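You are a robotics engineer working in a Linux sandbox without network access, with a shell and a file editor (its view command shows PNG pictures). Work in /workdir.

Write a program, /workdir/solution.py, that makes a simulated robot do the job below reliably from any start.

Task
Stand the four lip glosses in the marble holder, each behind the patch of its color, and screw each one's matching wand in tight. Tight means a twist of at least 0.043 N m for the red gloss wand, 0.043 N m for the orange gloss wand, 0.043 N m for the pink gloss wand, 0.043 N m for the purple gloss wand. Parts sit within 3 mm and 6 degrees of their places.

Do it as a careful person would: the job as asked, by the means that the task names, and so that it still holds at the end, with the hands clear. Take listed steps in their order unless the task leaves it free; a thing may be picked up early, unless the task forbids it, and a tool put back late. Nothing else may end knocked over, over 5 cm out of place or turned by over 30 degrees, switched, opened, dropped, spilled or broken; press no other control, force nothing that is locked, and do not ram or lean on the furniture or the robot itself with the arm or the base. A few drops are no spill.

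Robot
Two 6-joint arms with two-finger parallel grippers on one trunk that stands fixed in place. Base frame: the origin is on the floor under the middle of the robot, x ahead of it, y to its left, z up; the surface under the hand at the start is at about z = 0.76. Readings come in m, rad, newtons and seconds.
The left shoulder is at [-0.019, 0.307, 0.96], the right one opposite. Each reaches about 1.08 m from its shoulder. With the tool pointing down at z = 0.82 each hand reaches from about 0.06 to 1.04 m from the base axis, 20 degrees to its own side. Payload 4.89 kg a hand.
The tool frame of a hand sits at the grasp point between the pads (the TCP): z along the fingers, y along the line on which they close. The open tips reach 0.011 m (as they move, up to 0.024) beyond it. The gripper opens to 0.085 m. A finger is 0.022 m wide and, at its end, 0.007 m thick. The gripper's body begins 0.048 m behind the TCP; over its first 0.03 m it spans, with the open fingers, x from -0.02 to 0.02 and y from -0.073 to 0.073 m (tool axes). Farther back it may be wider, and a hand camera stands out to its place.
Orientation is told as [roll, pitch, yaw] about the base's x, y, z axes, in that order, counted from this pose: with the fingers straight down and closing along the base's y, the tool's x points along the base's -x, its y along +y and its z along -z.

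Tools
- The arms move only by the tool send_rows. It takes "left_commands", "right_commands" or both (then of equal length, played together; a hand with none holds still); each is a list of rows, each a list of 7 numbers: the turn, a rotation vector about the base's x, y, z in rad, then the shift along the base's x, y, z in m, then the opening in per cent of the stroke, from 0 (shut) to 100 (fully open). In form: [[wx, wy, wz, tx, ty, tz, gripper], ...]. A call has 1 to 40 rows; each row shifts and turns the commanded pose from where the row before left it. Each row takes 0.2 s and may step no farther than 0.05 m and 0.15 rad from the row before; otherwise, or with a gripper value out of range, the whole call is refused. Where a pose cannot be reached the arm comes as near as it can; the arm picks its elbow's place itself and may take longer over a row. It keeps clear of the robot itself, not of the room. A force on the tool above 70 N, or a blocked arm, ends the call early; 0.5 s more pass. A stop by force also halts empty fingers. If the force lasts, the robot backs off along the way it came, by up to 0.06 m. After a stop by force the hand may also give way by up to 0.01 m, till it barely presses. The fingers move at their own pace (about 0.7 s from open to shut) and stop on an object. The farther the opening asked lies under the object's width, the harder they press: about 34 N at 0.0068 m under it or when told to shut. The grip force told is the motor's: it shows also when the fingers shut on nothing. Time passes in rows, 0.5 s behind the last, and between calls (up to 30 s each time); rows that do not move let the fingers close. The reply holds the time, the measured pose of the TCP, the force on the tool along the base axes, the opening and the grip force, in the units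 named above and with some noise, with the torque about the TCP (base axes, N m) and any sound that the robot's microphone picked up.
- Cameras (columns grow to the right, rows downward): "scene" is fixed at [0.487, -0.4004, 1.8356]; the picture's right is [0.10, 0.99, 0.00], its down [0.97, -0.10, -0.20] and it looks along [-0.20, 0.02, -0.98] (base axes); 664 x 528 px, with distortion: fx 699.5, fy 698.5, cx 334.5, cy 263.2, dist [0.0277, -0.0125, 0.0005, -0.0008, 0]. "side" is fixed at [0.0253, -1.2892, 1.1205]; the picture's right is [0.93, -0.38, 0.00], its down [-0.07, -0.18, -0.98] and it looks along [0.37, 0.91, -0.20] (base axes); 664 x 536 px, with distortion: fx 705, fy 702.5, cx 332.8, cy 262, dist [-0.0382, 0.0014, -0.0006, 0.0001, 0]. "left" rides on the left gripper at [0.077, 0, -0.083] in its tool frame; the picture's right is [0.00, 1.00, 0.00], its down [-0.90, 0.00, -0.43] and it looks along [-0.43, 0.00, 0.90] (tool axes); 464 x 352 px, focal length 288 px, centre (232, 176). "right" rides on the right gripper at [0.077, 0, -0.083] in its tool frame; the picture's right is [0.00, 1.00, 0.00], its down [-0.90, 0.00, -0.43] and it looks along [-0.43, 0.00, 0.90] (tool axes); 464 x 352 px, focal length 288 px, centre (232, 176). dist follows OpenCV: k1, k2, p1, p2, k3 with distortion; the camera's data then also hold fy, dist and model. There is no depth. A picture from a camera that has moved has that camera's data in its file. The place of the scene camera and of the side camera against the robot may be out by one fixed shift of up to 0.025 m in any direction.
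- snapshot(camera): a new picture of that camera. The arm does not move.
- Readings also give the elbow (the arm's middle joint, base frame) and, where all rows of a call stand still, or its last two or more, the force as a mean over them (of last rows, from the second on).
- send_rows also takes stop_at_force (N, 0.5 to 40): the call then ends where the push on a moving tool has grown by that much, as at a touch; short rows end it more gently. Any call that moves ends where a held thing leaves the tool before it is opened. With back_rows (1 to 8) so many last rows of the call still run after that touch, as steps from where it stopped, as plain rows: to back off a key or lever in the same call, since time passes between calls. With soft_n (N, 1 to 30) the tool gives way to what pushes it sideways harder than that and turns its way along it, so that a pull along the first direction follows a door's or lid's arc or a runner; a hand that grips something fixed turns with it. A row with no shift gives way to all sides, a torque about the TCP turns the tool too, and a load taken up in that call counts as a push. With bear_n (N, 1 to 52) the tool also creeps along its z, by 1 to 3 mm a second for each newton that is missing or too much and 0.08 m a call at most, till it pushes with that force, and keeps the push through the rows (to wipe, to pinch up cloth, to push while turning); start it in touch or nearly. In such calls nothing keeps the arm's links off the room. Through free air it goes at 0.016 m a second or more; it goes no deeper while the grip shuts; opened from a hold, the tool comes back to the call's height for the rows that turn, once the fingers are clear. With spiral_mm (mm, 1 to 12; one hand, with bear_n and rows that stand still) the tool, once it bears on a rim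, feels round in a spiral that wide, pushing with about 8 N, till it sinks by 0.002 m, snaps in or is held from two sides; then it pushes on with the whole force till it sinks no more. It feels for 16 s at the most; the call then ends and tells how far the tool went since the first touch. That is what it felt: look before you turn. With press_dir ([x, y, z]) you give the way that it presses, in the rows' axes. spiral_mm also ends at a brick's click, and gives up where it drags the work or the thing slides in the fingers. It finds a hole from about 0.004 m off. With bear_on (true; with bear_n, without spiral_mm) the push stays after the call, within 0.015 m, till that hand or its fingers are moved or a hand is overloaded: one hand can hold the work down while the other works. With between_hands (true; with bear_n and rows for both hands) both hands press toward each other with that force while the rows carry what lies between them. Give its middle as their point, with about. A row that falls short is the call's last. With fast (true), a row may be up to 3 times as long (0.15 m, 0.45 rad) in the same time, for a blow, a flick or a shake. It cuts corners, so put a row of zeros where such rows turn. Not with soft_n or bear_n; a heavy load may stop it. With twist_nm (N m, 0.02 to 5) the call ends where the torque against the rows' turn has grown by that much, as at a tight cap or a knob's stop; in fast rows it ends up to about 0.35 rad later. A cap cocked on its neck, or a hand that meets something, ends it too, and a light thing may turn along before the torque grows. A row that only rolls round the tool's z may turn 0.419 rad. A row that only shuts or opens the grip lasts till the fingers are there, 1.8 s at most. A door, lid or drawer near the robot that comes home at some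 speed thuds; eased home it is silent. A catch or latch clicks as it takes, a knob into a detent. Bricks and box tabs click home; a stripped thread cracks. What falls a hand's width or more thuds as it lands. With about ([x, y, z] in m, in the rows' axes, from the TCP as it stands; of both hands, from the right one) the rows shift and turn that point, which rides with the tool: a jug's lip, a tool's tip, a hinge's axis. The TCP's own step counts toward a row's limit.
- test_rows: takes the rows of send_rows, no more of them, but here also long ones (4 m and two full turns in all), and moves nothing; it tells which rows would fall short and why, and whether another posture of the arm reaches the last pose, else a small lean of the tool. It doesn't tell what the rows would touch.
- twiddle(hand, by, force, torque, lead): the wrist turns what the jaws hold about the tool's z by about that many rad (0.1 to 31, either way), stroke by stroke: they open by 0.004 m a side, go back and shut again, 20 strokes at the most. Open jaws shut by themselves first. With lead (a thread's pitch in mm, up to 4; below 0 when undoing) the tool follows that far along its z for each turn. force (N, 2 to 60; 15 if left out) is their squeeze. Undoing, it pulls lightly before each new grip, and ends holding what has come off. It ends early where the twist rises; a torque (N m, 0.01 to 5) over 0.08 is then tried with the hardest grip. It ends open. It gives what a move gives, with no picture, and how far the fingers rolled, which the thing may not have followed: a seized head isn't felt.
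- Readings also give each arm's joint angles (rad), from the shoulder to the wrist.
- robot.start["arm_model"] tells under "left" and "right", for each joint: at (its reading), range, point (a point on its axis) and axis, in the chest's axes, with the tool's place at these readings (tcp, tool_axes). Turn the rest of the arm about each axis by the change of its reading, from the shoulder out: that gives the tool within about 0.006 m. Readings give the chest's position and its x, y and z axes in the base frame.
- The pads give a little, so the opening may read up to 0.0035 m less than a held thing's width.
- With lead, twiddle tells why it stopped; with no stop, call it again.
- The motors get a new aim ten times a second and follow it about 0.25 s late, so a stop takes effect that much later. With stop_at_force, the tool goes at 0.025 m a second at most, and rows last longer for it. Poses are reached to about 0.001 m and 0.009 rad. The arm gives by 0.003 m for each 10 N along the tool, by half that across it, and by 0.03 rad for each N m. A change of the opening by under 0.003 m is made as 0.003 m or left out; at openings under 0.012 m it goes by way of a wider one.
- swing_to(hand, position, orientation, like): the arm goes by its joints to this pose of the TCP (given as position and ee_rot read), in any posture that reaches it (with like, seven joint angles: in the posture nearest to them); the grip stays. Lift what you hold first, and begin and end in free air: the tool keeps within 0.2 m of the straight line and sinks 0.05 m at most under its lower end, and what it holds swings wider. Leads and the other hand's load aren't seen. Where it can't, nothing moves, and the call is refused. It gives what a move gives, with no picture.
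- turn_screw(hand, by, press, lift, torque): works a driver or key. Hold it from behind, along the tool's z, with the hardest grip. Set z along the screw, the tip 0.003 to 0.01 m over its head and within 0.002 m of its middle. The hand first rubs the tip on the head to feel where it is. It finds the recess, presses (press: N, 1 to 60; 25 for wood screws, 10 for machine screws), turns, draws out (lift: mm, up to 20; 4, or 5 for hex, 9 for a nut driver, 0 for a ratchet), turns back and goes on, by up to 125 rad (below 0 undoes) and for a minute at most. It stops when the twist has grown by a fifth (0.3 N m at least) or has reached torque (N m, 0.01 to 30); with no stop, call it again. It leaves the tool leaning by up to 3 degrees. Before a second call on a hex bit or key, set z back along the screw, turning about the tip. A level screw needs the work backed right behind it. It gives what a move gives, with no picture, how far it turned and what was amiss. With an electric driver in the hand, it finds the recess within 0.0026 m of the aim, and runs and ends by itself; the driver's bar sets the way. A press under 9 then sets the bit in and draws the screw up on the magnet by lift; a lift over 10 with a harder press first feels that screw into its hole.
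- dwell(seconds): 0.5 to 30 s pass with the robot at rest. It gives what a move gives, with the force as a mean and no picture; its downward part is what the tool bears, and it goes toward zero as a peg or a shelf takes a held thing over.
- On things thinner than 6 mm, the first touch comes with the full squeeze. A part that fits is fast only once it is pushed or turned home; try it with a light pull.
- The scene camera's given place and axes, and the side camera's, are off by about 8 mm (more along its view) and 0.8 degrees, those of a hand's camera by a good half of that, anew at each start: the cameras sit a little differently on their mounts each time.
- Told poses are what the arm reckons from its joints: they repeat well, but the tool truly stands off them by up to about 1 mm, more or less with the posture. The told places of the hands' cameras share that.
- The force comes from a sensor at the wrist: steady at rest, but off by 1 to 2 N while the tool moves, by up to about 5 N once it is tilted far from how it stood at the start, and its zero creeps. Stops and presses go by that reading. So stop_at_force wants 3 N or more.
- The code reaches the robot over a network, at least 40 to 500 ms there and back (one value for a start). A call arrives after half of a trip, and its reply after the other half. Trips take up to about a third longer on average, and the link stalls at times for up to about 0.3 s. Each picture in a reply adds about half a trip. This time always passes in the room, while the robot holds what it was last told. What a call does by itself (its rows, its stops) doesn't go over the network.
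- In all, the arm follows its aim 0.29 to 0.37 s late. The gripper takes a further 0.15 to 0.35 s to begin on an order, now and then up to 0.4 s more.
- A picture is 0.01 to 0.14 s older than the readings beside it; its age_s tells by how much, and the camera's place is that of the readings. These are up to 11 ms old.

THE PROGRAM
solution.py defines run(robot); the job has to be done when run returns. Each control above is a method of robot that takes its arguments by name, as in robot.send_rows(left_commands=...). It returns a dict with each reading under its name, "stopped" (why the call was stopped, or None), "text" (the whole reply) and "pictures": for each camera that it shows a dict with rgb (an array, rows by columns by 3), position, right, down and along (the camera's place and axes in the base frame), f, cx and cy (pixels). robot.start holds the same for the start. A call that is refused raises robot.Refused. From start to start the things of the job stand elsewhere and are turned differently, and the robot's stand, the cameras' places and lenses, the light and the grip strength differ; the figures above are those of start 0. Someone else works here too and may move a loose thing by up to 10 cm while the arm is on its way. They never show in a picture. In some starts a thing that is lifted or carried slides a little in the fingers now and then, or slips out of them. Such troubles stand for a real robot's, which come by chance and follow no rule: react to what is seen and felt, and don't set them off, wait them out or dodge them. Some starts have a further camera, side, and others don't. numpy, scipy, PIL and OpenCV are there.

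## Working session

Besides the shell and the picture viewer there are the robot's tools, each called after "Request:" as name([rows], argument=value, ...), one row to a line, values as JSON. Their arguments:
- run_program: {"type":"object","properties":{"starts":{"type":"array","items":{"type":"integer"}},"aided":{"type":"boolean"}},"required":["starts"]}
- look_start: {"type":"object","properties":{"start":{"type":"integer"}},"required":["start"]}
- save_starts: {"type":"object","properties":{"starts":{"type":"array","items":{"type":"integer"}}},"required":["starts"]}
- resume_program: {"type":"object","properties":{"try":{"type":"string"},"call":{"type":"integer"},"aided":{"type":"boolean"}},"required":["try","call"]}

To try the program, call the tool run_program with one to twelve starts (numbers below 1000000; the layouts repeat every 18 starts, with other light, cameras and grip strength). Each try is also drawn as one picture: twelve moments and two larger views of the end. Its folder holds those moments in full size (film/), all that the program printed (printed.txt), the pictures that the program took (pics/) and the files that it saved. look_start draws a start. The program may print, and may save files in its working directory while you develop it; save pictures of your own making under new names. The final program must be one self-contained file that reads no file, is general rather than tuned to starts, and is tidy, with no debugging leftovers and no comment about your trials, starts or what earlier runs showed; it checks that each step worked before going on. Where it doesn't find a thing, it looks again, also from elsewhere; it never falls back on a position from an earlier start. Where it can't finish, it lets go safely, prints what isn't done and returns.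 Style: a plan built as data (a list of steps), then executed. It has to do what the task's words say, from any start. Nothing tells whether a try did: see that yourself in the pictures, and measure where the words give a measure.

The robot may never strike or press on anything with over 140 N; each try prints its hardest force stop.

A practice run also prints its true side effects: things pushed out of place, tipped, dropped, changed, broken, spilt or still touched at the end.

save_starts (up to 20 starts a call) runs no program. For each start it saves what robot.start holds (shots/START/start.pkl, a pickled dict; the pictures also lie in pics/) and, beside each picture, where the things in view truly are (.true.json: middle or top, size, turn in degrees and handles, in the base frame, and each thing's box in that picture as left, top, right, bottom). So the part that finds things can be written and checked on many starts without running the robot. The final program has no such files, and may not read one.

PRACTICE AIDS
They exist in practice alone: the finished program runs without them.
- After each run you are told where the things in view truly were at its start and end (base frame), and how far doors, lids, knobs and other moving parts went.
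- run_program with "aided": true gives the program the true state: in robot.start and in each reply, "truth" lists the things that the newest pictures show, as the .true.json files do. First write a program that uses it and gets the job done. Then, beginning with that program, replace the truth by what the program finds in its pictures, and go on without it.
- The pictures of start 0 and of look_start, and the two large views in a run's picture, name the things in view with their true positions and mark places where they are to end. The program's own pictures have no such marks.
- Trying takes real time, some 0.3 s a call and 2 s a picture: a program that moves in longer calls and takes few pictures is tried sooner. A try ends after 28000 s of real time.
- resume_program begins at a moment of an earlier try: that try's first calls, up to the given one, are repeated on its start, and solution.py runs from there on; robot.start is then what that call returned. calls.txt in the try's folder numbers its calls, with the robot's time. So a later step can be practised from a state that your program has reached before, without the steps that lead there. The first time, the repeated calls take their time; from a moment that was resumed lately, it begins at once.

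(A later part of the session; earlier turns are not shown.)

```bash
cd /workdir; cat src/a_head.py src/b_view.py src/c_holder.py
```

```text
"""Stand four lip glosses in the marble holder and screw each one's wand in tight.

Poses are 4 x 4 matrices in the base frame. A hand's frame sits at its grasp point and is
parallel to the base frame when the fingers point straight down and close along y. A part's
frame sits at its lower end (a tube's foot, a wand's tip) with z along it.
"""
import itertools
from dataclasses import dataclass, field, replace
from functools import partial

import cv2
import numpy as np
from scipy.optimize import least_squares, linear_sum_assignment
from scipy.spatial.transform import Rotation

UP = np.array([0.0, 0.0, 1.0])
TABLE_Z = 0.76

# Nominal hues as (log red/green, log blue/green); they only put names to the holder's patches.
HUES = {"red": (1.5, 0.25), "orange": (0.5, -0.75), "pink": (0.5, 0.28), "purple": (0.6, 0.95)}

# The holder's frame sits in the middle of its top, with x from the patches toward the pockets.
HOLDER_SIZE = np.array([0.080, 0.200, 0.036])
LABEL = (-0.019, 0.0, 0.034, 0.185)  # rectangles: middle x, y and size in x, y
PATCHES = [(-0.01375, 0.04625 * k, 0.0187, 0.0337) for k in (1.5, 0.5, -0.5, -1.5)]
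POCKETS = [(0.014, 0.046 * k, 0.0197, 0.0197) for k in (1.5, 0.5, -0.5, -1.5)]
POCKET_DEPTH = 0.026
BLOCK_SIZE = np.array([0.170, 0.046, 0.052])
WAND_RESTING = 0.023  # a wand's tip above its tube's foot, when it rests on the thread
WAND_HEIGHTS = (-0.005, 0.0, 0.004)  # from there: screwed home, resting, or caught on the top of the neck

TRAVEL_HEIGHT = 0.125  # above the table; the job's tallest things stay under it
FULL_OPENING = 0.085
FINGER_WIDTH = 0.022
HAND_CAMERA = np.array([-0.077, 0.0, 0.083])
CLEAR_SIGHT = np.array([0.28, 0.0, -0.96])  # from a hand's camera, through the middle of what the fingers leave free
THREAD_PITCH = 2.5  # mm
NEEDED_TWIST = 0.043
TIGHT_TWIST = 0.12  # read at the wrist, with room for the sensor's noise
TRIES = 8

# Where to try for a hole after meeting its rim, mostly along the camera's sight; at zero the eye lines it up anew.
PROBES = 0.0012 * np.array([(0, 0), (0, 0), (1, 0), (-1, 0), (2, 0), (-2, 0), (0, 0), (0, 1), (0, -1), (3, 0), (-3, 0)])


class Trouble(Exception):
    """A step did not go as planned; the text tells what was seen or felt."""


# ---------------------------------------------------------------------------------- geometry

def unit(v):
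    return v / np.maximum(np.linalg.norm(v, axis=-1, keepdims=True), 1e-12)


def wrap(angle, period=2 * np.pi):
    return (angle + period / 2) % period - period / 2


def pose(place=(0, 0, 0), turn=(0, 0, 0)):
    """The pose at this place, turned by this rotation vector."""
    result = np.eye(4)
    result[:3, :3] = cv2.Rodrigues(np.array(turn, float))[0]
    result[:3, 3] = place
    return result


def mean_pose(frames):
    frames = np.array(frames)
    return pose(frames[:, :3, 3].mean(axis=0), Rotation.from_matrix(frames[:, :3, :3]).mean().as_rotvec())


def raised(frame, height):
    return pose(height * UP) @ frame


def apart(a, b):
    """Distance between points as seen from above."""
    return np.linalg.norm(np.subtract(a, b)[..., :2], axis=-1)


def inverse(frame):
    return np.linalg.inv(frame)


def carry(frame, points):
    """Points given in a frame, told in that frame's parent."""
    return np.asarray(points) @ frame[:3, :3].T + frame[:3, 3]


def heading(frame):
    return np.arctan2(frame[1, 0] - frame[0, 1], frame[0, 0] + frame[1, 1])


def corners(rectangle):
    x, y, length, width = rectangle
    return np.array([(x + i * length / 2, y + j * width / 2, 0) for i, j in ((1, 1), (-1, 1), (-1, -1), (1, -1))])


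def ring_segments(points):
    return np.stack([points, np.roll(points, -1, axis=0)], axis=1)


@dataclass
class Box:
    frame: np.ndarray
    size: np.ndarray

    @property
    def corners(self):
        return carry(self.frame, np.array(list(itertools.product((-0.5, 0.5), repeat=3))) * self.size)

    def distance(self, points):
        """Signed distance of points from the surface, negative inside."""
        excess = np.abs((points - self.frame[:3, 3]) @ self.frame[:3, :3]) - np.asarray(self.size) / 2
        return np.linalg.norm(np.maximum(excess, 0), axis=-1) + np.minimum(excess.max(axis=-1), 0)

    def hides(self, points, eye):
        """Which points lie behind this box as seen from the eye."""
        start = (points - self.frame[:3, 3]) @ self.frame[:3, :3]
        ray = (eye - points) @ self.frame[:3, :3] + 1e-12
        half = np.asarray(self.size) / 2
        crossings = np.stack([(-half - start) / ray, (half - start) / ray])
        enter, leave = crossings.min(axis=0).max(axis=-1), crossings.max(axis=0).min(axis=-1)
        return (enter < leave) & (leave > 0.01)


def fingertip(gap):
    """How far the fingers reach beyond the grasp point at this opening."""
    return 0.0236 - 2.2 * (gap - 0.01) ** 2


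def gripper_boxes(hand, gap):
    """The fingers, their links and the gripper's body, for a hand at this pose and opening."""
    boxes = [Box(hand @ pose((0, 0, 0.075)), (0.044, 0.12, 0.056))]
    for side in (-1, 1):
        boxes += [Box(hand @ pose((0, side * (gap / 2 + 0.004), -0.002)), (0.022, 0.008, 0.038)),
                  Box(hand @ pose((0, side * (gap / 2 + 0.009), 0.006)), (0.022, 0.010, 0.024)),
                  Box(hand @ pose((0, side * (gap / 2 + 0.015), 0.033)), (0.028, 0.022, 0.036))]
    return boxes


# ---------------------------------------------------------------------------------- pictures

def chroma(rgb, white):
    """Colour without brightness: log red/green and log blue/green, zero for white."""
    level = np.log((rgb + 8) / (white + 8))
    return level[..., [0, 2]] - level[..., [1]]


def tint(rgb, hue):
    """How much each pixel is like a gloss, from 0 to 1; the table stays near 0 in sun and shade."""
    reddish, orange = hue[..., 0] + 0.3 * hue[..., 1], 0.85 * hue[..., 0] - 0.55 * hue[..., 1] - 0.38
    # In glare the red channel runs out and hues pale; there it counts to be redder than the surroundings.
    around = cv2.medianBlur(np.clip(hue[..., 0] * 200 + 100, 0, 255).astype(np.uint8), 75) / 200 - 0.5
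    in_glare = np.clip((hue[..., 0] - around - 0.04) / 0.12, 0, 1) * np.clip((rgb[..., 0] - 205) / 35, 0, 1)
    return np.clip(np.maximum((np.maximum(reddish, orange) - 0.1) / 0.35, in_glare), 0, 1).astype(np.float32)


def camera_pose(picture):
    axes = np.column_stack([picture["right"], picture["down"], picture["along"]])
    return pose(picture["position"], Rotation.from_matrix(axes).as_rotvec())


@dataclass
class Camera:
    """What has been learnt about one camera: how it truly sits, and how it shows colours."""
    mount: np.ndarray = field(default_factory=lambda: np.zeros(6))
    white: np.ndarray = field(default_factory=lambda: np.array([220.0, 200.0, 185.0]))
    patches: dict = None


class View:
    """One picture with its camera and, for a hand's camera, the hand that stands in front of what it shows."""

    def __init__(self, picture, camera, hand=None, gap=0.0):
        self.rgb = np.asarray(picture["rgb"], np.float32)
        self.camera, self.told, self.hand = camera, camera_pose(picture), hand
        self.blinds = [] if hand is None else gripper_boxes(hand, gap - 0.004)
        self.focal = np.array([picture["f"], picture.get("fy", picture["f"])])
        self.centre = np.array([picture["cx"], picture["cy"]])
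        self.radial = np.asarray(picture.get("dist", (0, 0)))[:2]
        smooth = cv2.GaussianBlur(self.rgb, (0, 0), 0.7)
        self.hue = chroma(smooth, camera.white).astype(np.float32)
        self.tint = tint(smooth, self.hue)
        self.unclaimed = np.ones_like(self.tint)  # 0 where a known thing accounts for the picture

    @property
    def frame(self):
        return self.told @ pose(self.camera.mount[:3], self.camera.mount[3:])

    @property
    def eye(self):
        return self.frame[:3, 3]

    def project(self, points):
        frame = self.frame
        local = (points - frame[:3, 3]) @ frame[:3, :3]
        flat = local[..., :2] / np.maximum(local[..., 2:], 1e-3)
        square = np.minimum((flat ** 2).sum(axis=-1, keepdims=True), 1)
        return flat * (1 + square * (self.radial[0] + square * self.radial[1])) * self.focal + self.centre

    def lift(self, pixels, height):
        """The points at this height that these pixels show."""
        flat = (np.asarray(pixels) - self.centre) / self.focal
        rays = np.concatenate([flat, np.ones_like(flat[..., :1])], axis=-1) @ self.frame[:3, :3].T
        return self.eye + rays * (height - self.eye[2]) / np.minimum(rays[..., 2:], -1e-3)

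    def spanned(self, points, margin=0):
        """The mask of the pixels that these points span."""
        hull = cv2.convexHull(np.round(self.project(points)).astype(np.int32))
        mask = cv2.fillConvexPoly(np.zeros(self.tint.shape, np.uint8), hull, 1)
        return cv2.dilate(mask, np.ones((2 * margin + 1,) * 2)) > 0

    def shows(self, points, others=()):
        pixels = self.project(points)
        shown = ((pixels > 2) & (pixels < np.array(self.rgb.shape[1::-1]) - 3)).all(axis=-1)
        for box in (*self.blinds, *others):
            shown &= ~box.hides(points, self.eye)
        return shown


def sample(image, pixels):
    """An image's values at sub-pixel places of any array shape."""
    flat = pixels.reshape(-1, 2).astype(np.float32)
    padded = np.resize(flat, (len(flat) // 1024 + 1, 1024, 2))
    values = cv2.remap(image, padded, None, cv2.INTER_LINEAR, borderMode=cv2.BORDER_REPLICATE)
    return values.reshape(-1, *image.shape[2:])[:len(flat)].reshape(pixels.shape[:-1] + image.shape[2:])


def find_edges(view, segments, reach):
    """For each segment, the best colour edge within reach (pixels): place, normal and strength."""
    def slopes(profile):
        return np.linalg.norm(profile[:, 2:] - profile[:, :-2], axis=-1)

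    ends = view.project(segments)
    along = ends[:, 1] - ends[:, 0]
    normal = unit(along[:, ::-1] * (1, -1))
    offsets = np.arange(-reach - 2, reach + 2.01, 0.5)
    stations = ends[:, :1] + np.linspace(0.15, 0.85, 5)[:, None] * along[:, None]
    profile = sample(view.rgb, stations[:, :, None] + offsets[:, None] * normal[:, None, None]).mean(axis=1)
    slope = slopes(profile[:, 2:-2]) / np.sqrt(profile.mean(axis=(1, 2)) * 120 + 1000)[:, None]
    strength = slope[:, 1:-1] * (slope[:, 1:-1] >= np.maximum(slope[:, 2:], slope[:, :-2]))
    rows = np.arange(len(ends))
    best = (np.sqrt(strength) * np.exp(-0.7 * (offsets[4:-4] / reach) ** 2)).argmax(axis=1)
    # The lens blurs light, not pixel values, so an edge's exact place is taken from their square.
    light = slopes(profile ** 2)[rows[:, None], best[:, None] + np.arange(7)]
    peak = light[:, 1:-1].argmax(axis=1)
    before, at, after = (light[rows, peak + k] for k in range(3))
    shift = offsets[best + peak + 2] + 0.25 * np.clip((after - before) / (abs(2 * at - before - after) + 1e-6), -1, 1)
    return ends.mean(axis=1) + shift[:, None] * normal, normal, strength[rows, best]


def fit_edges(views, start, spread, outline, reaches, camera=None):
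    """Move a thing from its start pose until its outline lies on the edges in the views.

    spread tells how far each of the six local freedoms may be expected to be off (0 holds it);
    outline(view, frame) gives the thing's visible edges in its own frame. With a camera, its
    mount is fitted too. Returns the pose and the share of the outline that was found.
    """
    spread = np.concatenate([spread, [0.004] * 3 + [0.008] * 3 if camera else []])
    free = np.flatnonzero(spread)

    def unpack(scaled):
        values = np.zeros(len(spread))
        values[free] = scaled * spread[free]
        if camera:
            camera.mount = values[6:]
        return start @ pose(values[:3], values[3:6])

    def misses(frame, found):
        return np.concatenate([((view.project(carry(frame, ends)).mean(axis=1) - place) * normal).sum(axis=1)
                               for view, ends, place, normal in found])

    scaled, support = np.zeros(len(free)), 0.0
    if camera:
        scaled[-6:] = camera.mount / spread[6:]
    for reach in reaches:
        frame = unpack(scaled)
        found, weights, lengths = [], [], []
        for view in views:
            ends = outline(view, frame)
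            if len(ends):
                place, normal, strength = find_edges(view, carry(frame, ends), reach)
                found.append((view, ends, place, normal))
                weights.append(np.clip(strength / 0.1, 0, 1))
                lengths.append(np.linalg.norm(np.diff(view.project(carry(frame, ends)), axis=1)[:, 0], axis=1))
        if not found:
            return start, 0.0
        weights, lengths = np.concatenate(weights), np.concatenate(lengths)
        trust = weights * np.sqrt(np.minimum(lengths / 12, 1))

        def residuals(values):
            miss = misses(unpack(values), found)
            softened = np.sign(miss) * reach * 0.3 * np.sqrt(np.log1p((miss / (reach * 0.3)) ** 2))
            return np.concatenate([trust * softened / 0.4, values])

        scaled = least_squares(residuals, scaled, max_nfev=6).x
        support = (lengths * weights * np.exp(-misses(unpack(scaled), found) ** 2)).sum() / lengths.sum()
    return unpack(scaled), support


# ---------------------------------------------------------------------------------- the holder

def holder_box(holder):
    return Box(raised(holder, -HOLDER_SIZE[2] / 2), HOLDER_SIZE - 0.001)


def holder_outline(blinds=()):
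    edges = np.concatenate([ring_segments(corners(rectangle)) for rectangle in PATCHES + POCKETS])

    def outline(view, frame):
        stations = edges[:, :1] + np.linspace(0.1, 0.9, 3)[:, None] * (edges[:, 1:] - edges[:, :1])
        return edges[view.shows(carry(frame, stations), blinds).all(axis=1)]

    return outline


def guess_holder(view, middle, radius, headings, step=0.002):
    """The holder's likeliest pose near a point, with a score: tinted patches on a label, then dark pockets."""
    def square(half):
        ticks = np.arange(-round(half / step), round(half / step) + 1) * step
        return np.stack([*np.meshgrid(ticks, ticks), np.zeros((len(ticks),) * 2)], axis=-1)

    def covers(rectangles, local):
        return sum((np.abs(local[..., :2] - r[:2]) < np.array(r[2:]) / 2).all(axis=-1) for r in rectangles) * 1.0

    ground = square(radius + 0.11) + middle
    pixels, shown = view.project(ground), view.shows(ground)
    layers = [0.4 * sample(view.tint, pixels), np.log(sample(view.rgb, pixels).max(axis=-1) + 20)]
    layers = [np.where(shown, layer, np.median(layer)).astype(np.float32) for layer in layers]
    guesses = []
    for angle in headings:
        local = carry(pose(turn=-angle * UP), square(0.11))
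        top = covers([(0, 0, *HOLDER_SIZE[:2])], local)
        patterns = covers(PATCHES, local), 0.4 * covers([LABEL], local) - covers(POCKETS, local)
        score = 0
        for layer, pattern in zip(layers, patterns):
            pattern = (top * (pattern - pattern[top > 0].mean())).astype(np.float32)
            mask = (top / top.sum()).astype(np.float32)
            variance = (cv2.matchTemplate(layer ** 2, mask, cv2.TM_CCORR)
                        - cv2.matchTemplate(layer, mask, cv2.TM_CCORR) ** 2)
            scale = np.linalg.norm(pattern) * np.sqrt(top.sum() * (np.maximum(variance, 0) + 0.003))
            score = score + cv2.matchTemplate(layer, pattern, cv2.TM_CCORR) / scale / 2
        row, column = np.unravel_index(score.argmax(), score.shape)
        margin = len(local) // 2
        guesses.append((score.max(), pose(ground[row + margin, column + margin], angle * UP)))
    return max(guesses, key=lambda guess: guess[0])


def label_colours(view, holder, rectangle):
    x, y, length, width = rectangle
    grid = itertools.product(np.linspace(-0.35, 0.35, 8), np.linspace(-0.35, 0.35, 12))
    return sample(view.rgb, view.project(carry(holder, [(x + i * length, y + j * width, 0) for i, j in grid])))


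def read_patches(view, holder):
    """Learn how the camera shows white and the patches; returns each colour's place in the row."""
    label = label_colours(view, holder, LABEL)
    view.camera.white = np.median(label[np.argsort(label.min(axis=1))[-20:]], axis=0)
    patches = np.array([np.median(label_colours(view, holder, patch), axis=0) for patch in PATCHES])
    misfit = np.linalg.norm(np.array(list(HUES.values()))[:, None] - chroma(patches, view.camera.white), axis=-1)
    slots = dict(zip(HUES, linear_sum_assignment(misfit)[1]))
    view.camera.patches = patches[list(slots.values())]
    return slots


def patches_agree(view, holder, slots, blinds):
    """Whether most patches in view have their colours, so that the fit is not one pocket along."""
    votes = 0
    for index, slot in enumerate(slots.values()):
        if view.shows(carry(holder, (*PATCHES[slot][:2], 0)), blinds):
            seen = np.median(label_colours(view, holder, PATCHES[slot]), axis=0)
            votes += 1 if np.linalg.norm(chroma(view.camera.patches, seen), axis=1).argmin() == index else -1
    return votes >= 0
```

```bash
cd /workdir; cat src/d_parts.py src/e_arm.py
```

```text
# ---------------------------------------------------------------------------------- tubes and wands

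@dataclass(frozen=True)
class Shape:
    """A stack of prisms (sides, half width, from z, to z); the first is the coloured body."""
    name: str
    length: float
    grip_height: float
    turns: int  # in how many turns about its axis it may be gripped or put down
    prisms: tuple

    @property
    def radius(self):
        return self.prisms[0][1]

    @property
    def middle(self):
        return (self.prisms[0][2] + self.prisms[0][3]) / 2

    @property
    def half(self):
        return self.prisms[0][3] - self.middle

    def boxes(self, frame, squeeze=1.0):
        return [Box(frame @ pose((0, 0, (low + high) / 2)), (2 * half * squeeze, 2 * half * squeeze, high - low))
                for _, half, low, high in self.prisms]

    def outline(self, blinds=()):
        def visible(view, frame):
            eye = carry(inverse(frame), view.eye)
            own = self.boxes(frame, 0.85)
            edges = []
            for prism, box in zip(self.prisms, own):
                ends = prism_edges(*prism, eye)
                others = [other for other in own if other is not box and prism[3] > prism[2]]
                edges.append(ends[view.shows(carry(frame, ends), [*blinds, *others]).all(axis=1)])
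            return np.concatenate(edges)

        return visible


TUBE = Shape("lip gloss", 0.069, 0.060, 4,
             ((4, 0.00875, 0.0, 0.060), (12, 0.0057, 0.0584, 0.0687), (8, 0.0035, 0.0667, 0.0667)))
WAND = Shape("gloss wand", 0.076, 0.071, 24,
             ((16, 0.0096, 0.042, 0.0755), (8, 0.0016, 0.014, 0.042), (8, 0.002, 0.003, 0.014)))


def prism_edges(sides, half, low, high, eye):
    """The edges of an upright prism that face the eye; of a round one only rims and silhouette."""
    angles = (np.arctan2(eye[1], eye[0]) if sides > 4 else 0) + np.arange(sides) * 2 * np.pi / sides
    facing = np.cos(angles) * eye[0] + np.sin(angles) * eye[1] > half
    angles -= np.pi / sides
    rim = np.column_stack([np.cos(angles), np.sin(angles), 0 * angles]) * half / np.cos(np.pi / sides)
    if high == low:
        return ring_segments(rim + high * UP)[:sides * (unit(eye - high * UP)[2] > 0.75)]
    edges = [ring_segments(rim + high * UP)[facing | (eye[2] > high)],
             ring_segments(rim + low * UP)[facing | (eye[2] < low)]]
    drawn = facing ^ np.roll(facing, 1) if sides > 4 else facing | np.roll(facing, 1)
    if sides == 4:
        edges = [ends[:, :1] + np.array(span)[:, None] * (ends[:, 1:] - ends[:, :1])
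                 for ends in edges for span in ((0.05, 0.35), (0.35, 0.65), (0.65, 0.95))]
    levels = np.linspace(low, high, int(np.ceil((high - low) / 0.012)) + 1)
    edges += [np.stack([rim[drawn] + a * UP, rim[drawn] + b * UP], axis=1) for a, b in zip(levels, levels[1:])]
    return np.concatenate(edges)


@dataclass(eq=False)
class Part:
    shape: Shape
    frame: np.ndarray
    support: float = 0.0
    doubt: float = 0.0  # how much less likely such a pose is than the usual ones
    merit: float = 0.0
    misfits: np.ndarray = None
    checked: bool = False

    @property
    def axis(self):
        return self.frame[:3, 2]

    @property
    def middle(self):
        return self.frame[:3, 3] + self.axis * self.shape.middle

    @property
    def upright(self):
        return self.axis[2] > 0.95

    @property
    def lying(self):
        return abs(self.axis[2]) < 0.05

    @property
    def boxes(self):
        return self.shape.boxes(self.frame)[:2]

    def overlaps(self, other):
        core = self.middle + np.linspace(-1, 1, 5)[:, None] * self.axis * (self.shape.half - self.shape.radius)
        return other.boxes[0].distance(core).min() < 0.004

    def claim(self, view):
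        """Mark what this part covers of a view, all but a tube's pale neck, where a wand would show."""
        covered = view.spanned(self.boxes[0].corners, 1)
        if self.shape is TUBE:
            covered &= ~view.spanned(self.shape.boxes(self.frame, 0.8)[1].corners[1::2])
        view.unclaimed[covered] = 0


def likeness(views, shape, middles, axes):
    """For many poses at once: how much the views show a tinted body there, and a tube's dark bore."""
    total, count = 0, 0
    for view in views:
        sight = unit(middles - view.eye)
        side = unit(np.cross(axes, sight))
        fore = np.cross(sight, side)
        end_on = np.abs((axes * sight).sum(axis=1, keepdims=True))
        basis = np.stack([axes * shape.half, side * shape.radius, fore * shape.radius * end_on, fore * 0.004], axis=1)

        layers = np.dstack([view.tint * view.unclaimed, view.unclaimed])

        def tints(weights, least_share=1.0):
            points = middles[:, None] + np.array(weights, float) @ basis
            tinted, share = sample(layers, view.project(points)).mean(axis=1).T
            return tinted / np.maximum(share, least_share)

        inside = tints([(t, s, 0.7 * t * (s == 0), 0) for t in np.linspace(-0.9, 0.9, 5) for s in (-0.75, 0, 0.75)], 0.4)
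        beside = tints([(t, s, 0, 0) for t in (-0.8, -0.3, 0.3, 0.8) for s in (-1.6, 1.6)])
        beyond = tints([(t, s, 1.2 * t, t) for t in (-1, 1) for s in (-0.6, 0, 0.6)])
        score = inside - 0.6 * beside - 0.4 * beyond
        shown = view.shows(middles + axes * shape.half)
        if shape is TUBE:
            around = np.linspace(0, 2 * np.pi, 8, endpoint=False)
            across = np.stack([side, np.cross(axes, side)], axis=1)
            mouth = middles + axes * (shape.length - shape.middle - 0.001)
            ring = mouth[:, None] + 0.0052 * np.column_stack([np.cos(around), np.sin(around)]) @ across
            light = np.sort(sample(view.rgb, view.project(ring))[..., 1], axis=1)[:, 1:5].mean(axis=1)
            dark = sample(view.rgb, view.project(mouth - axes * 0.001))[..., 1]
            facing = np.clip(-(axes * sight).sum(axis=1) * 4 - 2.8, 0, 1)
            score = score * (1 - 0.35 * facing) + facing * 0.8 * np.clip((light - dark) / (light + 20), -0.3, 0.7)
        total, count = total + shown * score, count + shown
    return total / np.maximum(count, min(len(views), 2))


def directions(elevation, count, arc=2 * np.pi):
    angles = np.linspace(0, arc, count, endpoint=False)
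    return np.column_stack([np.cos(angles), np.sin(angles), np.full(count, np.tan(elevation))]) * np.cos(elevation)


def usual_poses(shape, holder, seeds):
    """Ways for a part to stand or lie flat: yields middles and axes. seeds(z, step) gives places at a height."""
    top = holder[2, 3]
    table, floor = top - HOLDER_SIZE[2], top - POCKET_DEPTH
    standing, lying = UP[None], directions(0, 12, np.pi)
    if shape is TUBE:
        rests = [(table + shape.middle, standing, False), (floor + shape.middle, standing, True),
                 (top + shape.middle, standing, True)]
    else:
        rests = [(table + BLOCK_SIZE[2] + shape.half, standing, False),
                 (floor + WAND_RESTING + shape.middle, standing, True)]
    for height, axes, on_holder in [*rests, (table + shape.radius, lying, False), (top + shape.radius, lying, True)]:
        middles = seeds(height, 2 if axes is standing else 4)
        inside = (np.abs(carry(inverse(holder), middles))[:, :2] < HOLDER_SIZE[:2] / 2 + 0.004).all(axis=1)
        yield middles[inside == on_holder], axes


def odd_poses(shape, holder, seeds):
    """Ways for a part to lean on something or lie on top of it."""
    heights = holder[2, 3] - HOLDER_SIZE[2] + np.arange(0.012, 0.095, 0.006)
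    middles = np.concatenate([seeds(height, 6, in_all=True) for height in heights])
    for elevation, count in ((0.1, 16), (0.45, 16), (0.85, 10), (1.3, 4)):
        yield middles[holder_box(holder).distance(middles) > 0.004], directions(elevation, count)


def frame_along(shape, middle, axis, roll=0.0):
    """The frame of a part with its body's middle here; a lying one rests on a face."""
    across = unit(np.cross(UP, axis)) if abs(axis[2]) < 0.999 else np.array([0.0, 1.0, 0.0])
    frame = pose(middle - axis * shape.middle)
    frame[:3, :3] = np.column_stack([np.cross(across, axis), across, axis])
    return frame @ pose(turn=roll * UP)


def fit_part(views, shape, start, pivot, spread, blinds=(), reaches=(4, 2.5, 1.5)):
    """Fit a part's outline from a start pose; it turns about the pivot, given in its own frame."""
    visible = shape.outline(blinds)

    def outline(view, frame):
        return visible(view, frame @ inverse(pivot)) - pivot[:3, 3]

    frame, support = fit_edges(views, start @ pivot, spread, outline, reaches)
    return Part(shape, frame @ inverse(pivot), support)


def refine(views, shape, middle, axis, blinds):
    """Fits of a part near a rough pose, with either end first and in any turn that it may have."""
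    rolls, signs, doubt = np.radians((0, 30, 60) if shape is TUBE else (0,)), (1, -1), 0.0
    if axis[2] == 1:
        signs, spread = (1,), [0.003, 0.003, 0.001, 0.005, 0.005, 0.3 * (shape is TUBE)]
    elif axis[2] == 0:
        rolls, spread = (0,), [0.001, 0.004, 0.004, 0.15, 0.01, 0]
    else:
        rolls, doubt, spread = rolls[:2] * 1.5, 0.12, [0.005, 0.005, 0.005, 0.2, 0.2, 0.3 * (shape is TUBE)]
    for sign, roll in itertools.product(signs, rolls):
        fit = fit_part(views, shape, frame_along(shape, middle, sign * axis, roll), pose(shape.middle * UP), spread,
                       blinds, (7, 4, 2.5, 1.5) if doubt else (4, 2.5, 1.5))
        fit.doubt = doubt
        if shape is WAND and not fit.upright:
            # The tip carries the cap's colour, which tells which way the wand points.
            tip = carry(fit.frame, [(x, y, 0.008) for x, y in itertools.product((-0.002, 0, 0.002), repeat=2)])
            fit.doubt += 0.08 * np.mean([1 - sample(view.tint, view.project(tip)).max() for view in views]) - 0.04
        yield fit


def possible(part, holder):
    """Whether a part at this pose stays out of the table, and out of the holder unless it is in a pocket."""
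    rim = part.shape.radius * np.sqrt(max(1 - part.axis[2] ** 2, 0))
    lowest = part.middle[2] - part.shape.half * abs(part.axis[2]) - rim
    spine = carry(part.frame, np.linspace(0, part.shape.length, 8)[:, None] * UP)
    return (min(lowest, spine[:, 2].min()) > holder[2, 3] - HOLDER_SIZE[2] - 0.004
            and (part.upright or holder_box(holder).distance(spine).min() > -0.008))


def colour_misfits(views, part):
    """How far the part's upward surface, where it is seen most squarely, is from each patch's colour."""
    shape = part.shape
    grid = np.array(list(itertools.product(np.linspace(-1, 1, 13), np.linspace(-1, 1, 13), [0])))
    if part.upright:
        radii = np.linalg.norm(grid, axis=1)
        spots = grid[radii > 0.85 if shape is TUBE else radii < 0.85] * shape.radius
        spots = carry(part.frame, spots + shape.prisms[0][3] * UP)
    else:
        across = unit(np.cross(UP, part.axis))
        spots = part.middle + grid[:, :2] @ [0.005 * across, 0.8 * shape.half * part.axis]
        spots += shape.radius * np.cross(part.axis, across)
    view = max(views, key=lambda v: unit(v.eye - spots.mean(axis=0))[2] * v.shows(spots).mean())
    white = view.camera.white
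    shades = sample(view.rgb, view.project(spots))
    shade = shades[np.argsort(chroma(shades, white) @ (1, 0.3))[-len(shades) // 4:]].mean(axis=0)
    ground = np.median(sample(view.rgb, view.project(part.middle + 0.035 * grid)), axis=0)
    expected = view.camera.patches * 1.15 * (ground[1] / white[1]) ** 0.6
    expected = expected + np.linspace(0, 0.15, 4)[:, None, None] * (ground - expected)
    darker = np.log((shade[1] + 8) / (expected[..., 1:2] + 8))
    return np.linalg.norm(np.concatenate([chroma(expected, shade), 0.8 * darker], axis=-1), axis=-1).min(axis=0)


def find_held(view, taken):
    """Where a held part is in the hand's frame: as it was taken, or slid or swivelled between the pads."""
    pivot = pose(inverse(taken.frame)[2, 3] * UP)

    def fits(shifts, slides, swivels, spread, doubt):
        for shift, slide, swivel in itertools.product(shifts, slides, swivels):
            start = view.hand @ taken.frame @ pivot @ pose((shift, 0, -slide), (0, swivel, 0)) @ inverse(pivot)
            fit = fit_part([view], taken.shape, start, pivot, spread)
            yield replace(taken, frame=inverse(view.hand) @ fit.frame, support=fit.support, merit=fit.support - doubt)

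    found = [*fits([0], [0], [0], [0.0007, 0.0007, 0, 0.002, 0.003, 0], 0),
             *fits([-0.0015, 0.0015], [0], [0], [0.0007, 0.0007, 0, 0.002, 0.003, 0], 0.04),
             *fits([0], np.arange(0.002, 0.024, 0.002), [0], [0.0005, 0.0007, 0.0015, 0.002, 0.003, 0], 0.06)]
    if max(fit.support for fit in found) < 0.6:
        found += fits([-0.002, 0, 0.002], np.arange(-0.003, 0.02, 0.003), np.arange(-0.24, 0.25, 0.06),
                      [0.001, 0.001, 0.002, 0.002, 0.04, 0], 0.15)
    return max(found, key=lambda fit: fit.merit)


def rough_poses(views, shape, middles, axes):
    """The best few of these poses, well apart: yields a score, a middle and an axis."""
    if len(middles) == 0:
        return
    middles, axes = np.repeat(middles, len(axes), axis=0), np.tile(axes, (len(middles), 1))
    scores = likeness(views, shape, middles, axes)
    while scores.max() > 0.3:
        best = scores.argmax()
        distances = np.linalg.norm(middles - middles[best], axis=1)
        weights = np.maximum(scores - 0.8 * scores[best], 0) * (distances < 0.005) * (axes @ axes[best] > 0.99)
        yield scores[best], weights @ middles / weights.sum(), axes[best]
        scores[distances < 0.018] = 0


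def claim_known(view, holder, slots, known):
    view.unclaimed[:] = 1
    for colour, slot in zip(view.camera.patches, slots.values()):
        hue = chroma(colour, view.camera.white)
        shades = np.linspace(0.3, 1.2, 7)[:, None, None] * hue
        patch = view.spanned(carry(holder, corners(PATCHES[slot])), 1)
        misfit = np.linalg.norm(view.hue[patch] - shades, axis=-1).min(axis=0)
        view.unclaimed[patch] = misfit > 0.12 + 0.17 * np.linalg.norm(hue)
    view.unclaimed = cv2.morphologyEx(view.unclaimed, cv2.MORPH_OPEN, np.ones((3, 3)))
    for part in known:
        part.claim(view)


def find_parts(views, shapes, holder, slots, middle, radius, known):
    """The parts of these shapes, other than the known ones, that the views show within the radius of a point."""
    def seeds(height, step, in_all=False):
        tinted = [cv2.dilate(view.tint * view.unclaimed, np.ones((1, 1) if in_all else (7, 7))) for view in views]
        places = np.concatenate([view.lift(np.argwhere(layer[::step, ::step] > 0.25)[:, ::-1] * step, height)
                                 for view, layer in zip(views, tinted)])
        places = places[apart(places, middle) < radius + 0.02]
        for view, layer in zip(views * in_all, tinted):
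            places = places[(sample(layer, view.project(places)) > 0.25) | ~view.shows(places)]
        return places[np.unique(np.round(places / (0.0007 * step)), axis=0, return_index=True)[1]]

    for view in views:
        claim_known(view, holder, slots, known)
    blinds = [holder_box(holder), *(box for part in known for box in part.boxes)]
    parts, fits = [], []
    for poses, most, needed in ((usual_poses, 40, 1.08), (odd_poses, 12, 0.6)):
        rough = [(shape, *guess) for shape in shapes for middles, axes in poses(shape, holder, seeds)
                 for guess in rough_poses(views, shape, middles, axes)]
        rough.sort(key=lambda guess: -guess[1])
        fits += [fit for shape, _, place, axis in rough[:most] for fit in refine(views, shape, place, axis, blinds)
                 if possible(fit, holder)]
        while fits := [fit for fit in fits if not any(map(fit.overlaps, [*known, *parts]))]:
            for fit in fits:
                like = likeness(views, fit.shape, fit.middle[None], fit.axis[None])[0]
                fit.merit = (fit.support - fit.doubt + like / 2) * (like > 0.15)
            part = max(fits, key=lambda fit: fit.merit)
            if part.merit < needed:
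                break
            part.misfits = colour_misfits(views, part)
            parts.append(part)
            for view in views:
                part.claim(view)
    return [part for part in parts if apart(part.middle, middle) < radius]


# ---------------------------------------------------------------------------------- the arms

def hand_spheres(gap):
    """Spheres (x, y, z, radius) that fill the fingers, the gripper's body and its camera."""
    finger = [(0.0075, 0.0035, 0.0035), (0.0, 0.0035, 0.0035), (0.0075, 0.0115, 0.0035),
              (0.005, 0.0205, 0.0065), (0.003, 0.0315, 0.010), (0.0, 0.0535, 0.018)]
    spheres = [(i * x, j * (gap / 2 + radius), from_tip - fingertip(gap), radius)
               for x, from_tip, radius in finger for i in (-1, 1) for j in (-1, 1)]
    spheres += [(0, y, 0.070, 0.023) for y in (-0.05, -0.025, 0, 0.025, 0.05)]
    spheres += [(0, 0, z, 0.045) for z in (0.12, 0.16, 0.20)]
    return np.array(spheres + [(*HAND_CAMERA, 0.026), (-0.05, 0, 0.10, 0.025)])


class Arm:
    """One arm with its gripper and camera.

    hand is where the hand was last measured and aim where it was last told to be. held is the part
    in the fingers, in the hand's frame. avoided lists poses that did not work out.
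    """
    REACH, OFFSET, WRIST, TOOL = 0.808, 0.134, 0.100, 0.242
    PARKING = {"left": (0.34, 0.10, 0.16), "right": (0.22, -0.35, 0.16)}  # from the shoulder

    def __init__(self, robot, name):
        self.robot, self.name, self.side = robot, name, 1 if name == "right" else -1
        self.root = np.add(robot.start["chest position"], robot.start["arm_model"][name]["point"][0])
        self.camera, self.held, self.opening = Camera(), None, FULL_OPENING
        self.note(robot.start)
        self.aim, self.behind_camera, self.avoided = self.hand, [], []

    def note(self, reply):
        """Take in a reply; returns why its call was stopped, if it was."""
        turn = Rotation.from_euler("xyz", reply[f"{self.name}_ee_rot"]).as_rotvec()
        self.hand = pose(reply[f"{self.name}_position"], turn)
        self.gap, self.twist = reply[f"{self.name}_finger_gap"], reply[f"{self.name}_wrist_torque"][2]
        if reply["stopped"]:
            self.aim = self.hand
        if self.held and (self.gap < self.opening + 0.004 or "left the tool" in (reply["stopped"] or "")):
            name, self.held = self.held.shape.name, None
            raise Trouble(f"the {name} slipped out of the fingers")
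        return reply["stopped"]

    def look(self):
        """A view from the hand's camera, whose told pose also gives the steadiest measure of the hand's."""
        picture = self.robot.snapshot(camera=self.name)["pictures"][self.name]
        self.behind_camera.append(inverse(camera_pose(picture)) @ self.hand)
        self.hand = camera_pose(picture) @ mean_pose(self.behind_camera)
        # The joints stop a little off each aim, partly by chance: half of what is seen is taken up.
        self.aim = mean_pose([self.aim, self.hand])
        return View(picture, self.camera, self.hand, self.gap)

    def posture(self, hand):
        """The middles of the wrist's three joints, and the headings of the arm and of its last joint."""
        outer = carry(hand, self.TOOL * UP)
        ray = outer - self.root
        azimuth = np.arctan2(ray[1], ray[0]) - self.side * np.arcsin(min(self.OFFSET / np.hypot(*ray[:2]), 1))
        normal = np.array([-np.sin(azimuth), np.cos(azimuth), 0])
        link = unit(np.cross(normal, hand[:3, 2]))
        inner = outer - self.WRIST * link
        last = -np.arctan2(link @ hand[:3, 1], link @ hand[:3, 0])
        return np.array([outer, inner, inner - self.side * self.OFFSET * normal]), azimuth, last

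    def reaches(self, hand):
        if any(apart(hand[:3, 3], other[:3, 3]) < 0.015 and abs(hand - other)[:3, :3].max() < 0.09
               for other in self.avoided):
            return False
        wrist, azimuth, last = self.posture(hand)
        ahead = (wrist[2] - self.root) @ (np.cos(azimuth), np.sin(azimuth), 0)
        return ahead > 0.1 and 0.2 < np.linalg.norm(wrist[2] - self.root) < self.REACH and abs(last) < 2.7

    def spheres(self, hand, gap):
        """Middles and radii of spheres that fill the hand and wrist at this pose."""
        own = hand_spheres(gap)
        return np.vstack([carry(hand, own[:, :3]), self.posture(hand)[0]]), np.append(own[:, 3], [0.06] * 3)

    def lowest(self, hand):
        """The height of the lowest point of the hand, the wrist and what is held."""
        middles, radii = self.spheres(hand, self.opening)
        load = [carry(hand, box.corners)[:, 2].min() for box in self.held.shape.boxes(self.held.frame)] if self.held else []
        return min([(middles[:, 2] - radii).min(), *load])

    def above(self, hand, floor):
        return raised(hand, max(floor - self.lowest(hand), 0))

    def between(self, start, goal, step):
        """Poses from start to goal in a straight line, turning the way round that the last joint allows."""
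        ends = []
        for hand in (start, goal):
            _, azimuth, last = self.posture(hand)
            yaw = azimuth + last + wrap(heading(hand) - azimuth - last)
            tilt = Rotation.from_matrix((hand @ pose(turn=-yaw * UP))[:3, :3]).as_rotvec()
            ends.append([*hand[:3, 3], *tilt, yaw])
        change = np.subtract(ends[1], ends[0])
        count = max(np.linalg.norm(change[:3]) / step, (np.linalg.norm(change[3:6]) + abs(change[6])) / (3.2 * step))
        return [pose(values[:3], values[3:6]) @ pose(turn=values[6] * UP)
                for values in np.linspace(*ends, int(count) + 2)]

    def send(self, path, **options):
        """Play one row for each pose, with the present opening; returns why that was stopped, if it was."""
        rows = [[*Rotation.from_matrix(b[:3, :3] @ a[:3, :3].T).as_rotvec().tolist(), *(b - a)[:3, 3].tolist(),
                 float(100 * self.opening / FULL_OPENING)] for a, b in zip([self.aim, *path], path)]
        reply = self.robot.send_rows(**{f"{self.name}_commands": rows}, **options)
        self.aim = path[-1]
        return self.note(reply)

    def move(self, *goals):
        """Go through these poses in free air."""
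        path = [hand for ends in zip([self.aim, *goals], goals) for hand in self.between(*ends, 0.045)[1:]]
        path.append(goals[-1])
        for first in range(0, len(path), 40):
            if stopped := self.send(path[first:first + 40]):
                raise Trouble(f"the {self.name} arm was stopped: {stopped}")
        if np.linalg.norm((self.hand - self.aim)[:3, 3]) > 0.006:
            self.avoided.append(self.aim)
            self.aim = self.hand
            raise Trouble(f"the {self.name} arm fell short of its goal")

    def lower_by(self, depth, force=4.0):
        """Go down slowly; returns whether a touch ended it."""
        start = self.aim
        touched = self.send(self.between(start, raised(start, -min(depth, 0.19)), 0.005)[1:], stop_at_force=force)
        if touched:
            self.aim = raised(start, self.hand[2, 3] - start[2, 3])
        return bool(touched)

    def travel(self, goal, floor):
        """Go to the goal: first up, then across with nothing below the floor's height, then down."""
        self.move(*[self.above(hand, floor) for hand in self.between(self.aim, goal, 0.04)], goal)

    def set_fingers(self, opening):
        self.opening = opening
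        self.send([self.aim] * 2)

    def let_go(self, floor):
        """Open a little and rise clear."""
        self.held = None
        self.set_fingers(min(max(self.opening, self.gap + 0.009), FULL_OPENING))
        self.move(self.above(self.aim, floor))

    def park(self, floor):
        self.travel(pose(self.root + self.PARKING[self.name]), floor)
```

```bash
cd /workdir; cat src/f_bench.py src/h_plan.py
```

```text
# ---------------------------------------------------------------------------------- what is known, and ways to move it

@dataclass
class Grip:
    """A hand's pose in a part's frame, and the part's width between the pads."""
    cost: float
    hold: np.ndarray
    width: float


@dataclass
class Stance:
    """A hand at a part: the part's turn about its own axis that it goes by, and the fingers' opening."""
    cost: float
    turn: np.ndarray
    opening: float


@dataclass
class Transfer:
    """A way to take a part and put it down again."""
    cost: float
    arm: Arm
    grip: Grip
    take: Stance
    put: Stance
    target: np.ndarray


class Bench:
    """The holder, the wands' block, the loose parts, and the parts that are in their places."""

    def __init__(self):
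        self.holder, self.slots, self.block = None, None, None
        self.loose, self.placed = [], {}

    @property
    def table(self):
        return TABLE_Z if self.holder is None else self.holder[2, 3] - HOLDER_SIZE[2]

    def place(self, shape, colour):
        """The frame of a part that stands where it belongs, a wand not yet screwed in."""
        height = WAND_RESTING * (shape is WAND) - POCKET_DEPTH
        return self.holder @ pose((*POCKETS[self.slots[colour]][:2], height))

    def in_place(self, part, colour):
        offset = part.frame[:3, 3] - self.place(part.shape, colour)[:3, 3]
        return part.upright and apart(offset, 0) < 0.005 and abs(offset[2]) < 0.008

    def placed_parts(self):
        return [Part(shape, self.holder @ frame) for (shape, _), frame in self.placed.items()]

    def settle(self, part, colour):
        """Note that a part is in its place; from now on it goes with the holder."""
        self.placed[part.shape, colour] = inverse(self.holder) @ part.frame
        self.loose = [other for other in self.loose if not other.overlaps(part) and self.wanted(other.shape)]

    def wanted(self, shape):
        return [colour for colour in HUES if (shape, colour) not in self.placed]

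    def named(self, shape):
        """The loose part that best stands for each colour that is still wanted."""
        colours, parts = self.wanted(shape), [part for part in self.loose if part.shape is shape]
        cost = [[part.misfits[list(HUES).index(colour)] * (1.0 if part.checked else 0.5) - 2 * part.merit - part.checked
                 for part in parts] for colour in colours]
        pairs = zip(*linear_sum_assignment(np.reshape(cost, (len(colours), len(parts)))))
        return {colours[i]: parts[j] for i, j in pairs}

    def observe(self, views, middle, radius, close=False):
        """Take in what these views show around a point. A close look settles what is at that point."""
        shapes = [shape for shape in (TUBE, WAND) if self.wanted(shape)]
        found = find_parts(views, shapes, self.holder, self.slots, middle, radius, self.placed_parts())
        if close:
            self.loose = [part for part in self.loose if apart(part.middle, middle) > 0.02]
            for part in found:
                part.checked = apart(part.middle, middle) < 0.025
            found = [part for part in found if part.merit > 0.8 and part.support > 0.45]
        for old in self.loose:
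            if apart(old.middle, middle) < radius - 0.01 and all(view.shows(old.middle) for view in views):
                old.checked &= any(map(old.overlaps, found))
        for part in found:
            rivals = [old for old in self.loose if old.overlaps(part)]
            if part.checked or not any(old.checked for old in rivals):
                self.loose = [old for old in self.loose if old not in rivals] + [part]
        self.find_block()

    def find_block(self):
        """The block lies under the wands that stand in it, and may reach on to where others stood."""
        wands = np.array([part.middle for part in self.named(WAND).values() if part.upright and part.merit > 0.8
                          and apart(part.middle, self.holder[:3, 3]) > 0.1]).reshape(-1, 3)
        if len(wands) > 1:
            a, b = max(itertools.combinations(wands, 2), key=lambda ends: apart(*ends))
            frame = pose((*(a + b)[:2] / 2, self.table + BLOCK_SIZE[2] / 2), np.arctan2(*(b - a)[1::-1]) * UP)
            block = Box(frame, BLOCK_SIZE + (max(0.126 - apart(a, b), 0), 0, 0))
            moved = self.block is None or self.block.distance(wands * (1, 1, 0) + self.table * UP).max() > 0.002
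            if apart(a, b) < BLOCK_SIZE[0] and (moved or len(wands) == len(HUES)):
                self.block = block

    def parts(self, but=None):
        loose = [part for part in self.loose if part is not but and (part.checked or part.merit > 0.85)]
        return loose + self.placed_parts()

    def blinds(self, but=None):
        """What may hide a part from a camera."""
        others = [part for part in self.parts() if but is None or not part.overlaps(but)]
        return [box for part in others for box in part.boxes]

    def obstacles(self, but=None):
        """What the hand keeps clear of. The space well behind the holder is left to whatever stands there."""
        boxes = [Box(pose((0, 0, self.table - 0.5)), (4, 4, 1)), holder_box(self.holder),
                 Box(self.holder @ pose((0.7, 0, 0)), (1, 2, 0.68))]
        return boxes + [box for part in self.parts(but) for box in part.boxes] + [self.block] * bool(self.block)

    def stance(self, arm, part, hold, openings, obstacles):
        """The best stance for holding a part at its pose in this way, or None."""
        stances = []
        for angle in np.linspace(0, 2 * np.pi, part.shape.turns, endpoint=False):
            turn = pose(turn=angle * UP)
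            hand = part.frame @ turn @ hold
            top = raised(hand, self.table + TRAVEL_HEIGHT + 0.065 - hand[2, 3])
            if abs(hand[2, 1]) > 0.4 or hand[2, 2] < 0.5 or not (arm.reaches(hand) and arm.reaches(top)):
                continue
            for rank, opening in enumerate(openings):
                middles, radii = arm.spheres(hand, opening)
                room = np.array([(box.distance(middles) - radii).min() for box in obstacles])
                if room.min() > 0.001:
                    cost = 30 * np.maximum(0.006 - room, 0).sum() + 0.08 * rank ** 2 + abs(hand[2, 1])
                    cost += 0.08 * abs(wrap(heading(hand) - heading(self.holder)))
                    stances.append(Stance(cost, turn, opening))
        return min(stances, key=lambda stance: stance.cost, default=None)

    def viewpoint(self, arm, target, distance, turn):
        """The hand's pose for a view of a point from about this distance, or None.

        turn gives yaw, pitch and roll from facing the holder's row; the hand departs from it where it has to.
        """
        obstacles, outward = self.obstacles(), unit((target - arm.root) * (1, 1, 0))
        options = itertools.product(np.arange(-0.3, 0.91, 0.1), np.arange(-3, 3.1, 0.5))
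        for lean, yaw in sorted(options, key=lambda option: 5 * abs(option[0]) + abs(option[1])):
            aimed = (pose(target, lean * np.cross(outward, UP)) @ pose(turn=(heading(self.holder) + turn[0] + yaw) * UP)
                     @ pose(turn=(turn[2], turn[1], 0)))
            hand = aimed @ pose(-distance * CLEAR_SIGHT - HAND_CAMERA)
            sight = aimed[:3, :3] @ CLEAR_SIGHT
            hand[:3, 3] += sight / sight[2] * max(self.table + TRAVEL_HEIGHT - arm.lowest(hand), 0)
            middles, radii = arm.spheres(hand, FULL_OPENING)
            if sight[2] < -0.5 and arm.reaches(hand) and all((box.distance(middles) > radii).all() for box in obstacles):
                return hand
        return None

    def transfer(self, arm, part, start, target):
        """The best way for an arm to bring a part from a start pose to a target pose, or None."""
        shape, obstacles = part.shape, self.obstacles(but=part)
        body = carry(target, np.linspace(0.5, 1, 4)[:, None] * UP * shape.length)
        if any(other.boxes[0].distance(body).min() < shape.radius for other in self.parts(but=part)
               if not (shape is WAND and other.upright and other.shape is TUBE)):
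            return None
        best, start, goal = None, Part(shape, start), Part(shape, target)
        for grip in sorted(grips(start, goal), key=lambda grip: grip.cost):
            if best and grip.cost > min(best.cost, best.grip.cost + 0.5):
                break
            openings = np.minimum(grip.width + np.array([0.019, 0.009, 0.005]), FULL_OPENING)
            take = self.stance(arm, start, grip.hold, openings, obstacles)
            put = take and self.stance(arm, goal, grip.hold, openings[1:2], obstacles)
            if put and (best is None or grip.cost + take.cost + put.cost < best.cost):
                best = Transfer(grip.cost + take.cost + put.cost, arm, grip, take, put, target)
        return best

    def next_transfer(self, arms, part, place):
        """A transfer to the place or else to the open table, from where the first of the arms can go on."""
        on_holder = holder_box(self.holder).distance(part.frame[:3, 3]) < 0.003
        for arm in arms:
            if transfer := self.transfer(arm, part, part.frame, place):
                return transfer
            for rest in self.free_rests(part):
                if on_holder and rest[2, 2] > 0.5 or self.transfer(arms[0], part, rest, place):
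                    if transfer := self.transfer(arm, part, part.frame, rest):
                        return transfer
        raise Trouble(f"the fingers have no room round the {part.shape.name}, or its place is not free")

    def free_rests(self, part):
        """Poses on the open table before the holder where a part could be put down, the roomiest first."""
        obstacles = self.obstacles(but=part)[1:]
        spots = [carry(self.holder, (x, y, 0)) for x in (-0.11, -0.14) for y in np.arange(-0.12, 0.21, 0.04)]
        spots.sort(key=lambda spot: 0.1 * apart(spot, part.middle)
                   - min(0.08, *(box.distance(spot - 0.02 * UP) for box in obstacles)))
        for spot in spots[:4]:
            ground = spot * (1, 1, 0) + self.table * UP
            if part.shape is TUBE:
                yield pose(ground, heading(self.holder) * UP)
            for angle in heading(self.holder) + np.radians((180, 135, 225, 90, 270)):
                axis = np.array([np.cos(angle), np.sin(angle), 0])
                yield frame_along(part.shape, ground + part.shape.radius * UP, axis)


def grips(part, goal):
    """The ways to hold a part that is to go from how it rests now to how the goal rests."""
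    shape, width = part.shape, 2 * part.shape.radius

    def from_one_side(lean, height):
        """The fingers end just short of what the part lies on."""
        depth = fingertip(width) * abs(np.sin(lean)) + FINGER_WIDTH / 2 * abs(np.cos(lean))
        return pose((np.sign(lean) * (depth + 0.002 - shape.radius), 0, height), (0, lean, 0))

    if part.upright:
        for lean, shift in itertools.product(np.arange(-0.75, 0.76, 0.15), (0, -0.006, 0.006)[:3 if shape is TUBE else 1]):
            yield Grip(abs(lean) + 30 * abs(shift), pose((shift, 0, shape.grip_height), (0, lean, 0)), width)
    elif goal.upright:
        # The hand leans by half of the quarter turn at either end, with its camera facing the hole.
        for lean in (-0.7, -0.85, -1.0, -0.6) if part.lying else ():
            yield Grip(abs(lean + 0.7), from_one_side(lean, shape.grip_height), width)
    else:
        for side, tilt, along in itertools.product((1, -1), np.linspace(-0.8, 0.8, 5), np.linspace(-1, 1, 9)):
            height = shape.middle + along * (shape.half + 0.005) + 0.012 * np.sin(tilt)
            yield Grip(0.4 * abs(tilt) + 0.4 * along ** 2, from_one_side(side * (np.pi / 2 - tilt), height), width)
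        # End to end, for a part that lies along a wall; on a wand the fingers stay above the stem.
        low, depth = (0.0, 0.006) if shape is TUBE else (shape.middle - shape.half, -0.003)
        for side, shift in itertools.product((1, -1), np.linspace(-0.007, 0.007, 5)):
            hold = pose((shift, (low + shape.length) / 2 * side, fingertip(shape.length - low) - depth))
            yield Grip(0.5 + 20 * abs(shift), pose(turn=np.pi / 2 * UP) @ pose(turn=(side * np.pi / 2, 0, 0)) @ hold,
                       shape.length - low)


# ---------------------------------------------------------------------------------- the plan

@dataclass(eq=False)
class Step:
    """Steps are taken stage by stage. A step that fails twice goes to the back of its stage."""
    stage: int
    text: str
    action: object
    needs: tuple = ()
    holds: object = None  # tells whether what the step achieved still holds
    tries: int = 0
    worked: bool = False

    @property
    def done(self):
        return self.worked and (self.holds is None or self.holds())


def make_plan(job):
    def placed(shape, colour):
        return lambda: (shape, colour) in job.bench.placed

    holder = Step(0, "find the holder", job.find_holder)
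    survey = Step(1, "look for the parts", job.survey, (holder,))
    plan = [holder, survey]
    for colour in HUES:
        stand = Step(2, f"stand the {colour} lip gloss behind its patch", partial(job.bring, TUBE, colour),
                     (survey,), placed(TUBE, colour))
        dip = Step(3, f"put the {colour} gloss wand into its lip gloss", partial(job.bring, WAND, colour),
                   (stand,), placed(WAND, colour))
        screw = Step(3, f"screw the {colour} gloss wand in tight", partial(job.tighten, colour),
                     (dip,), partial(job.twists.get, colour))
        plan += [stand, dip, screw]
    return plan + [Step(4, "look the work over", job.look_over, (survey,), lambda: job.looked_over)]


def attempt(action):
    """Do something; returns what went wrong, or None. Whatever it was, the hands can then be made safe."""
    try:
        action()
    except Exception as trouble:
        return str(trouble) if isinstance(trouble, Trouble) else repr(trouble)
    return None


def run(robot):
    job = Job(robot)
    plan = make_plan(job)
    while ready := [step for step in plan
                    if not step.done and step.tries < TRIES and all(need.done for need in step.needs)]:
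        step = min(ready, key=lambda step: (step.stage, step.tries // 2))
        trouble = attempt(step.action)
        step.worked = trouble is None
        step.tries += 1
        if trouble:
            print(f"Could not yet {step.text}: {trouble}.")
            attempt(job.make_safe)
    attempt(partial(job.arm.park, job.floor))
    for colour, twist in job.twists.items():
        print(f"The {colour} gloss wand held a twist of {twist:.3f} N m; {NEEDED_TWIST} N m is asked.")
    undone = [step.text for step in plan if not step.done]
    print("Not done: " + "; ".join(undone) + "." if undone else "All steps are done.")
```

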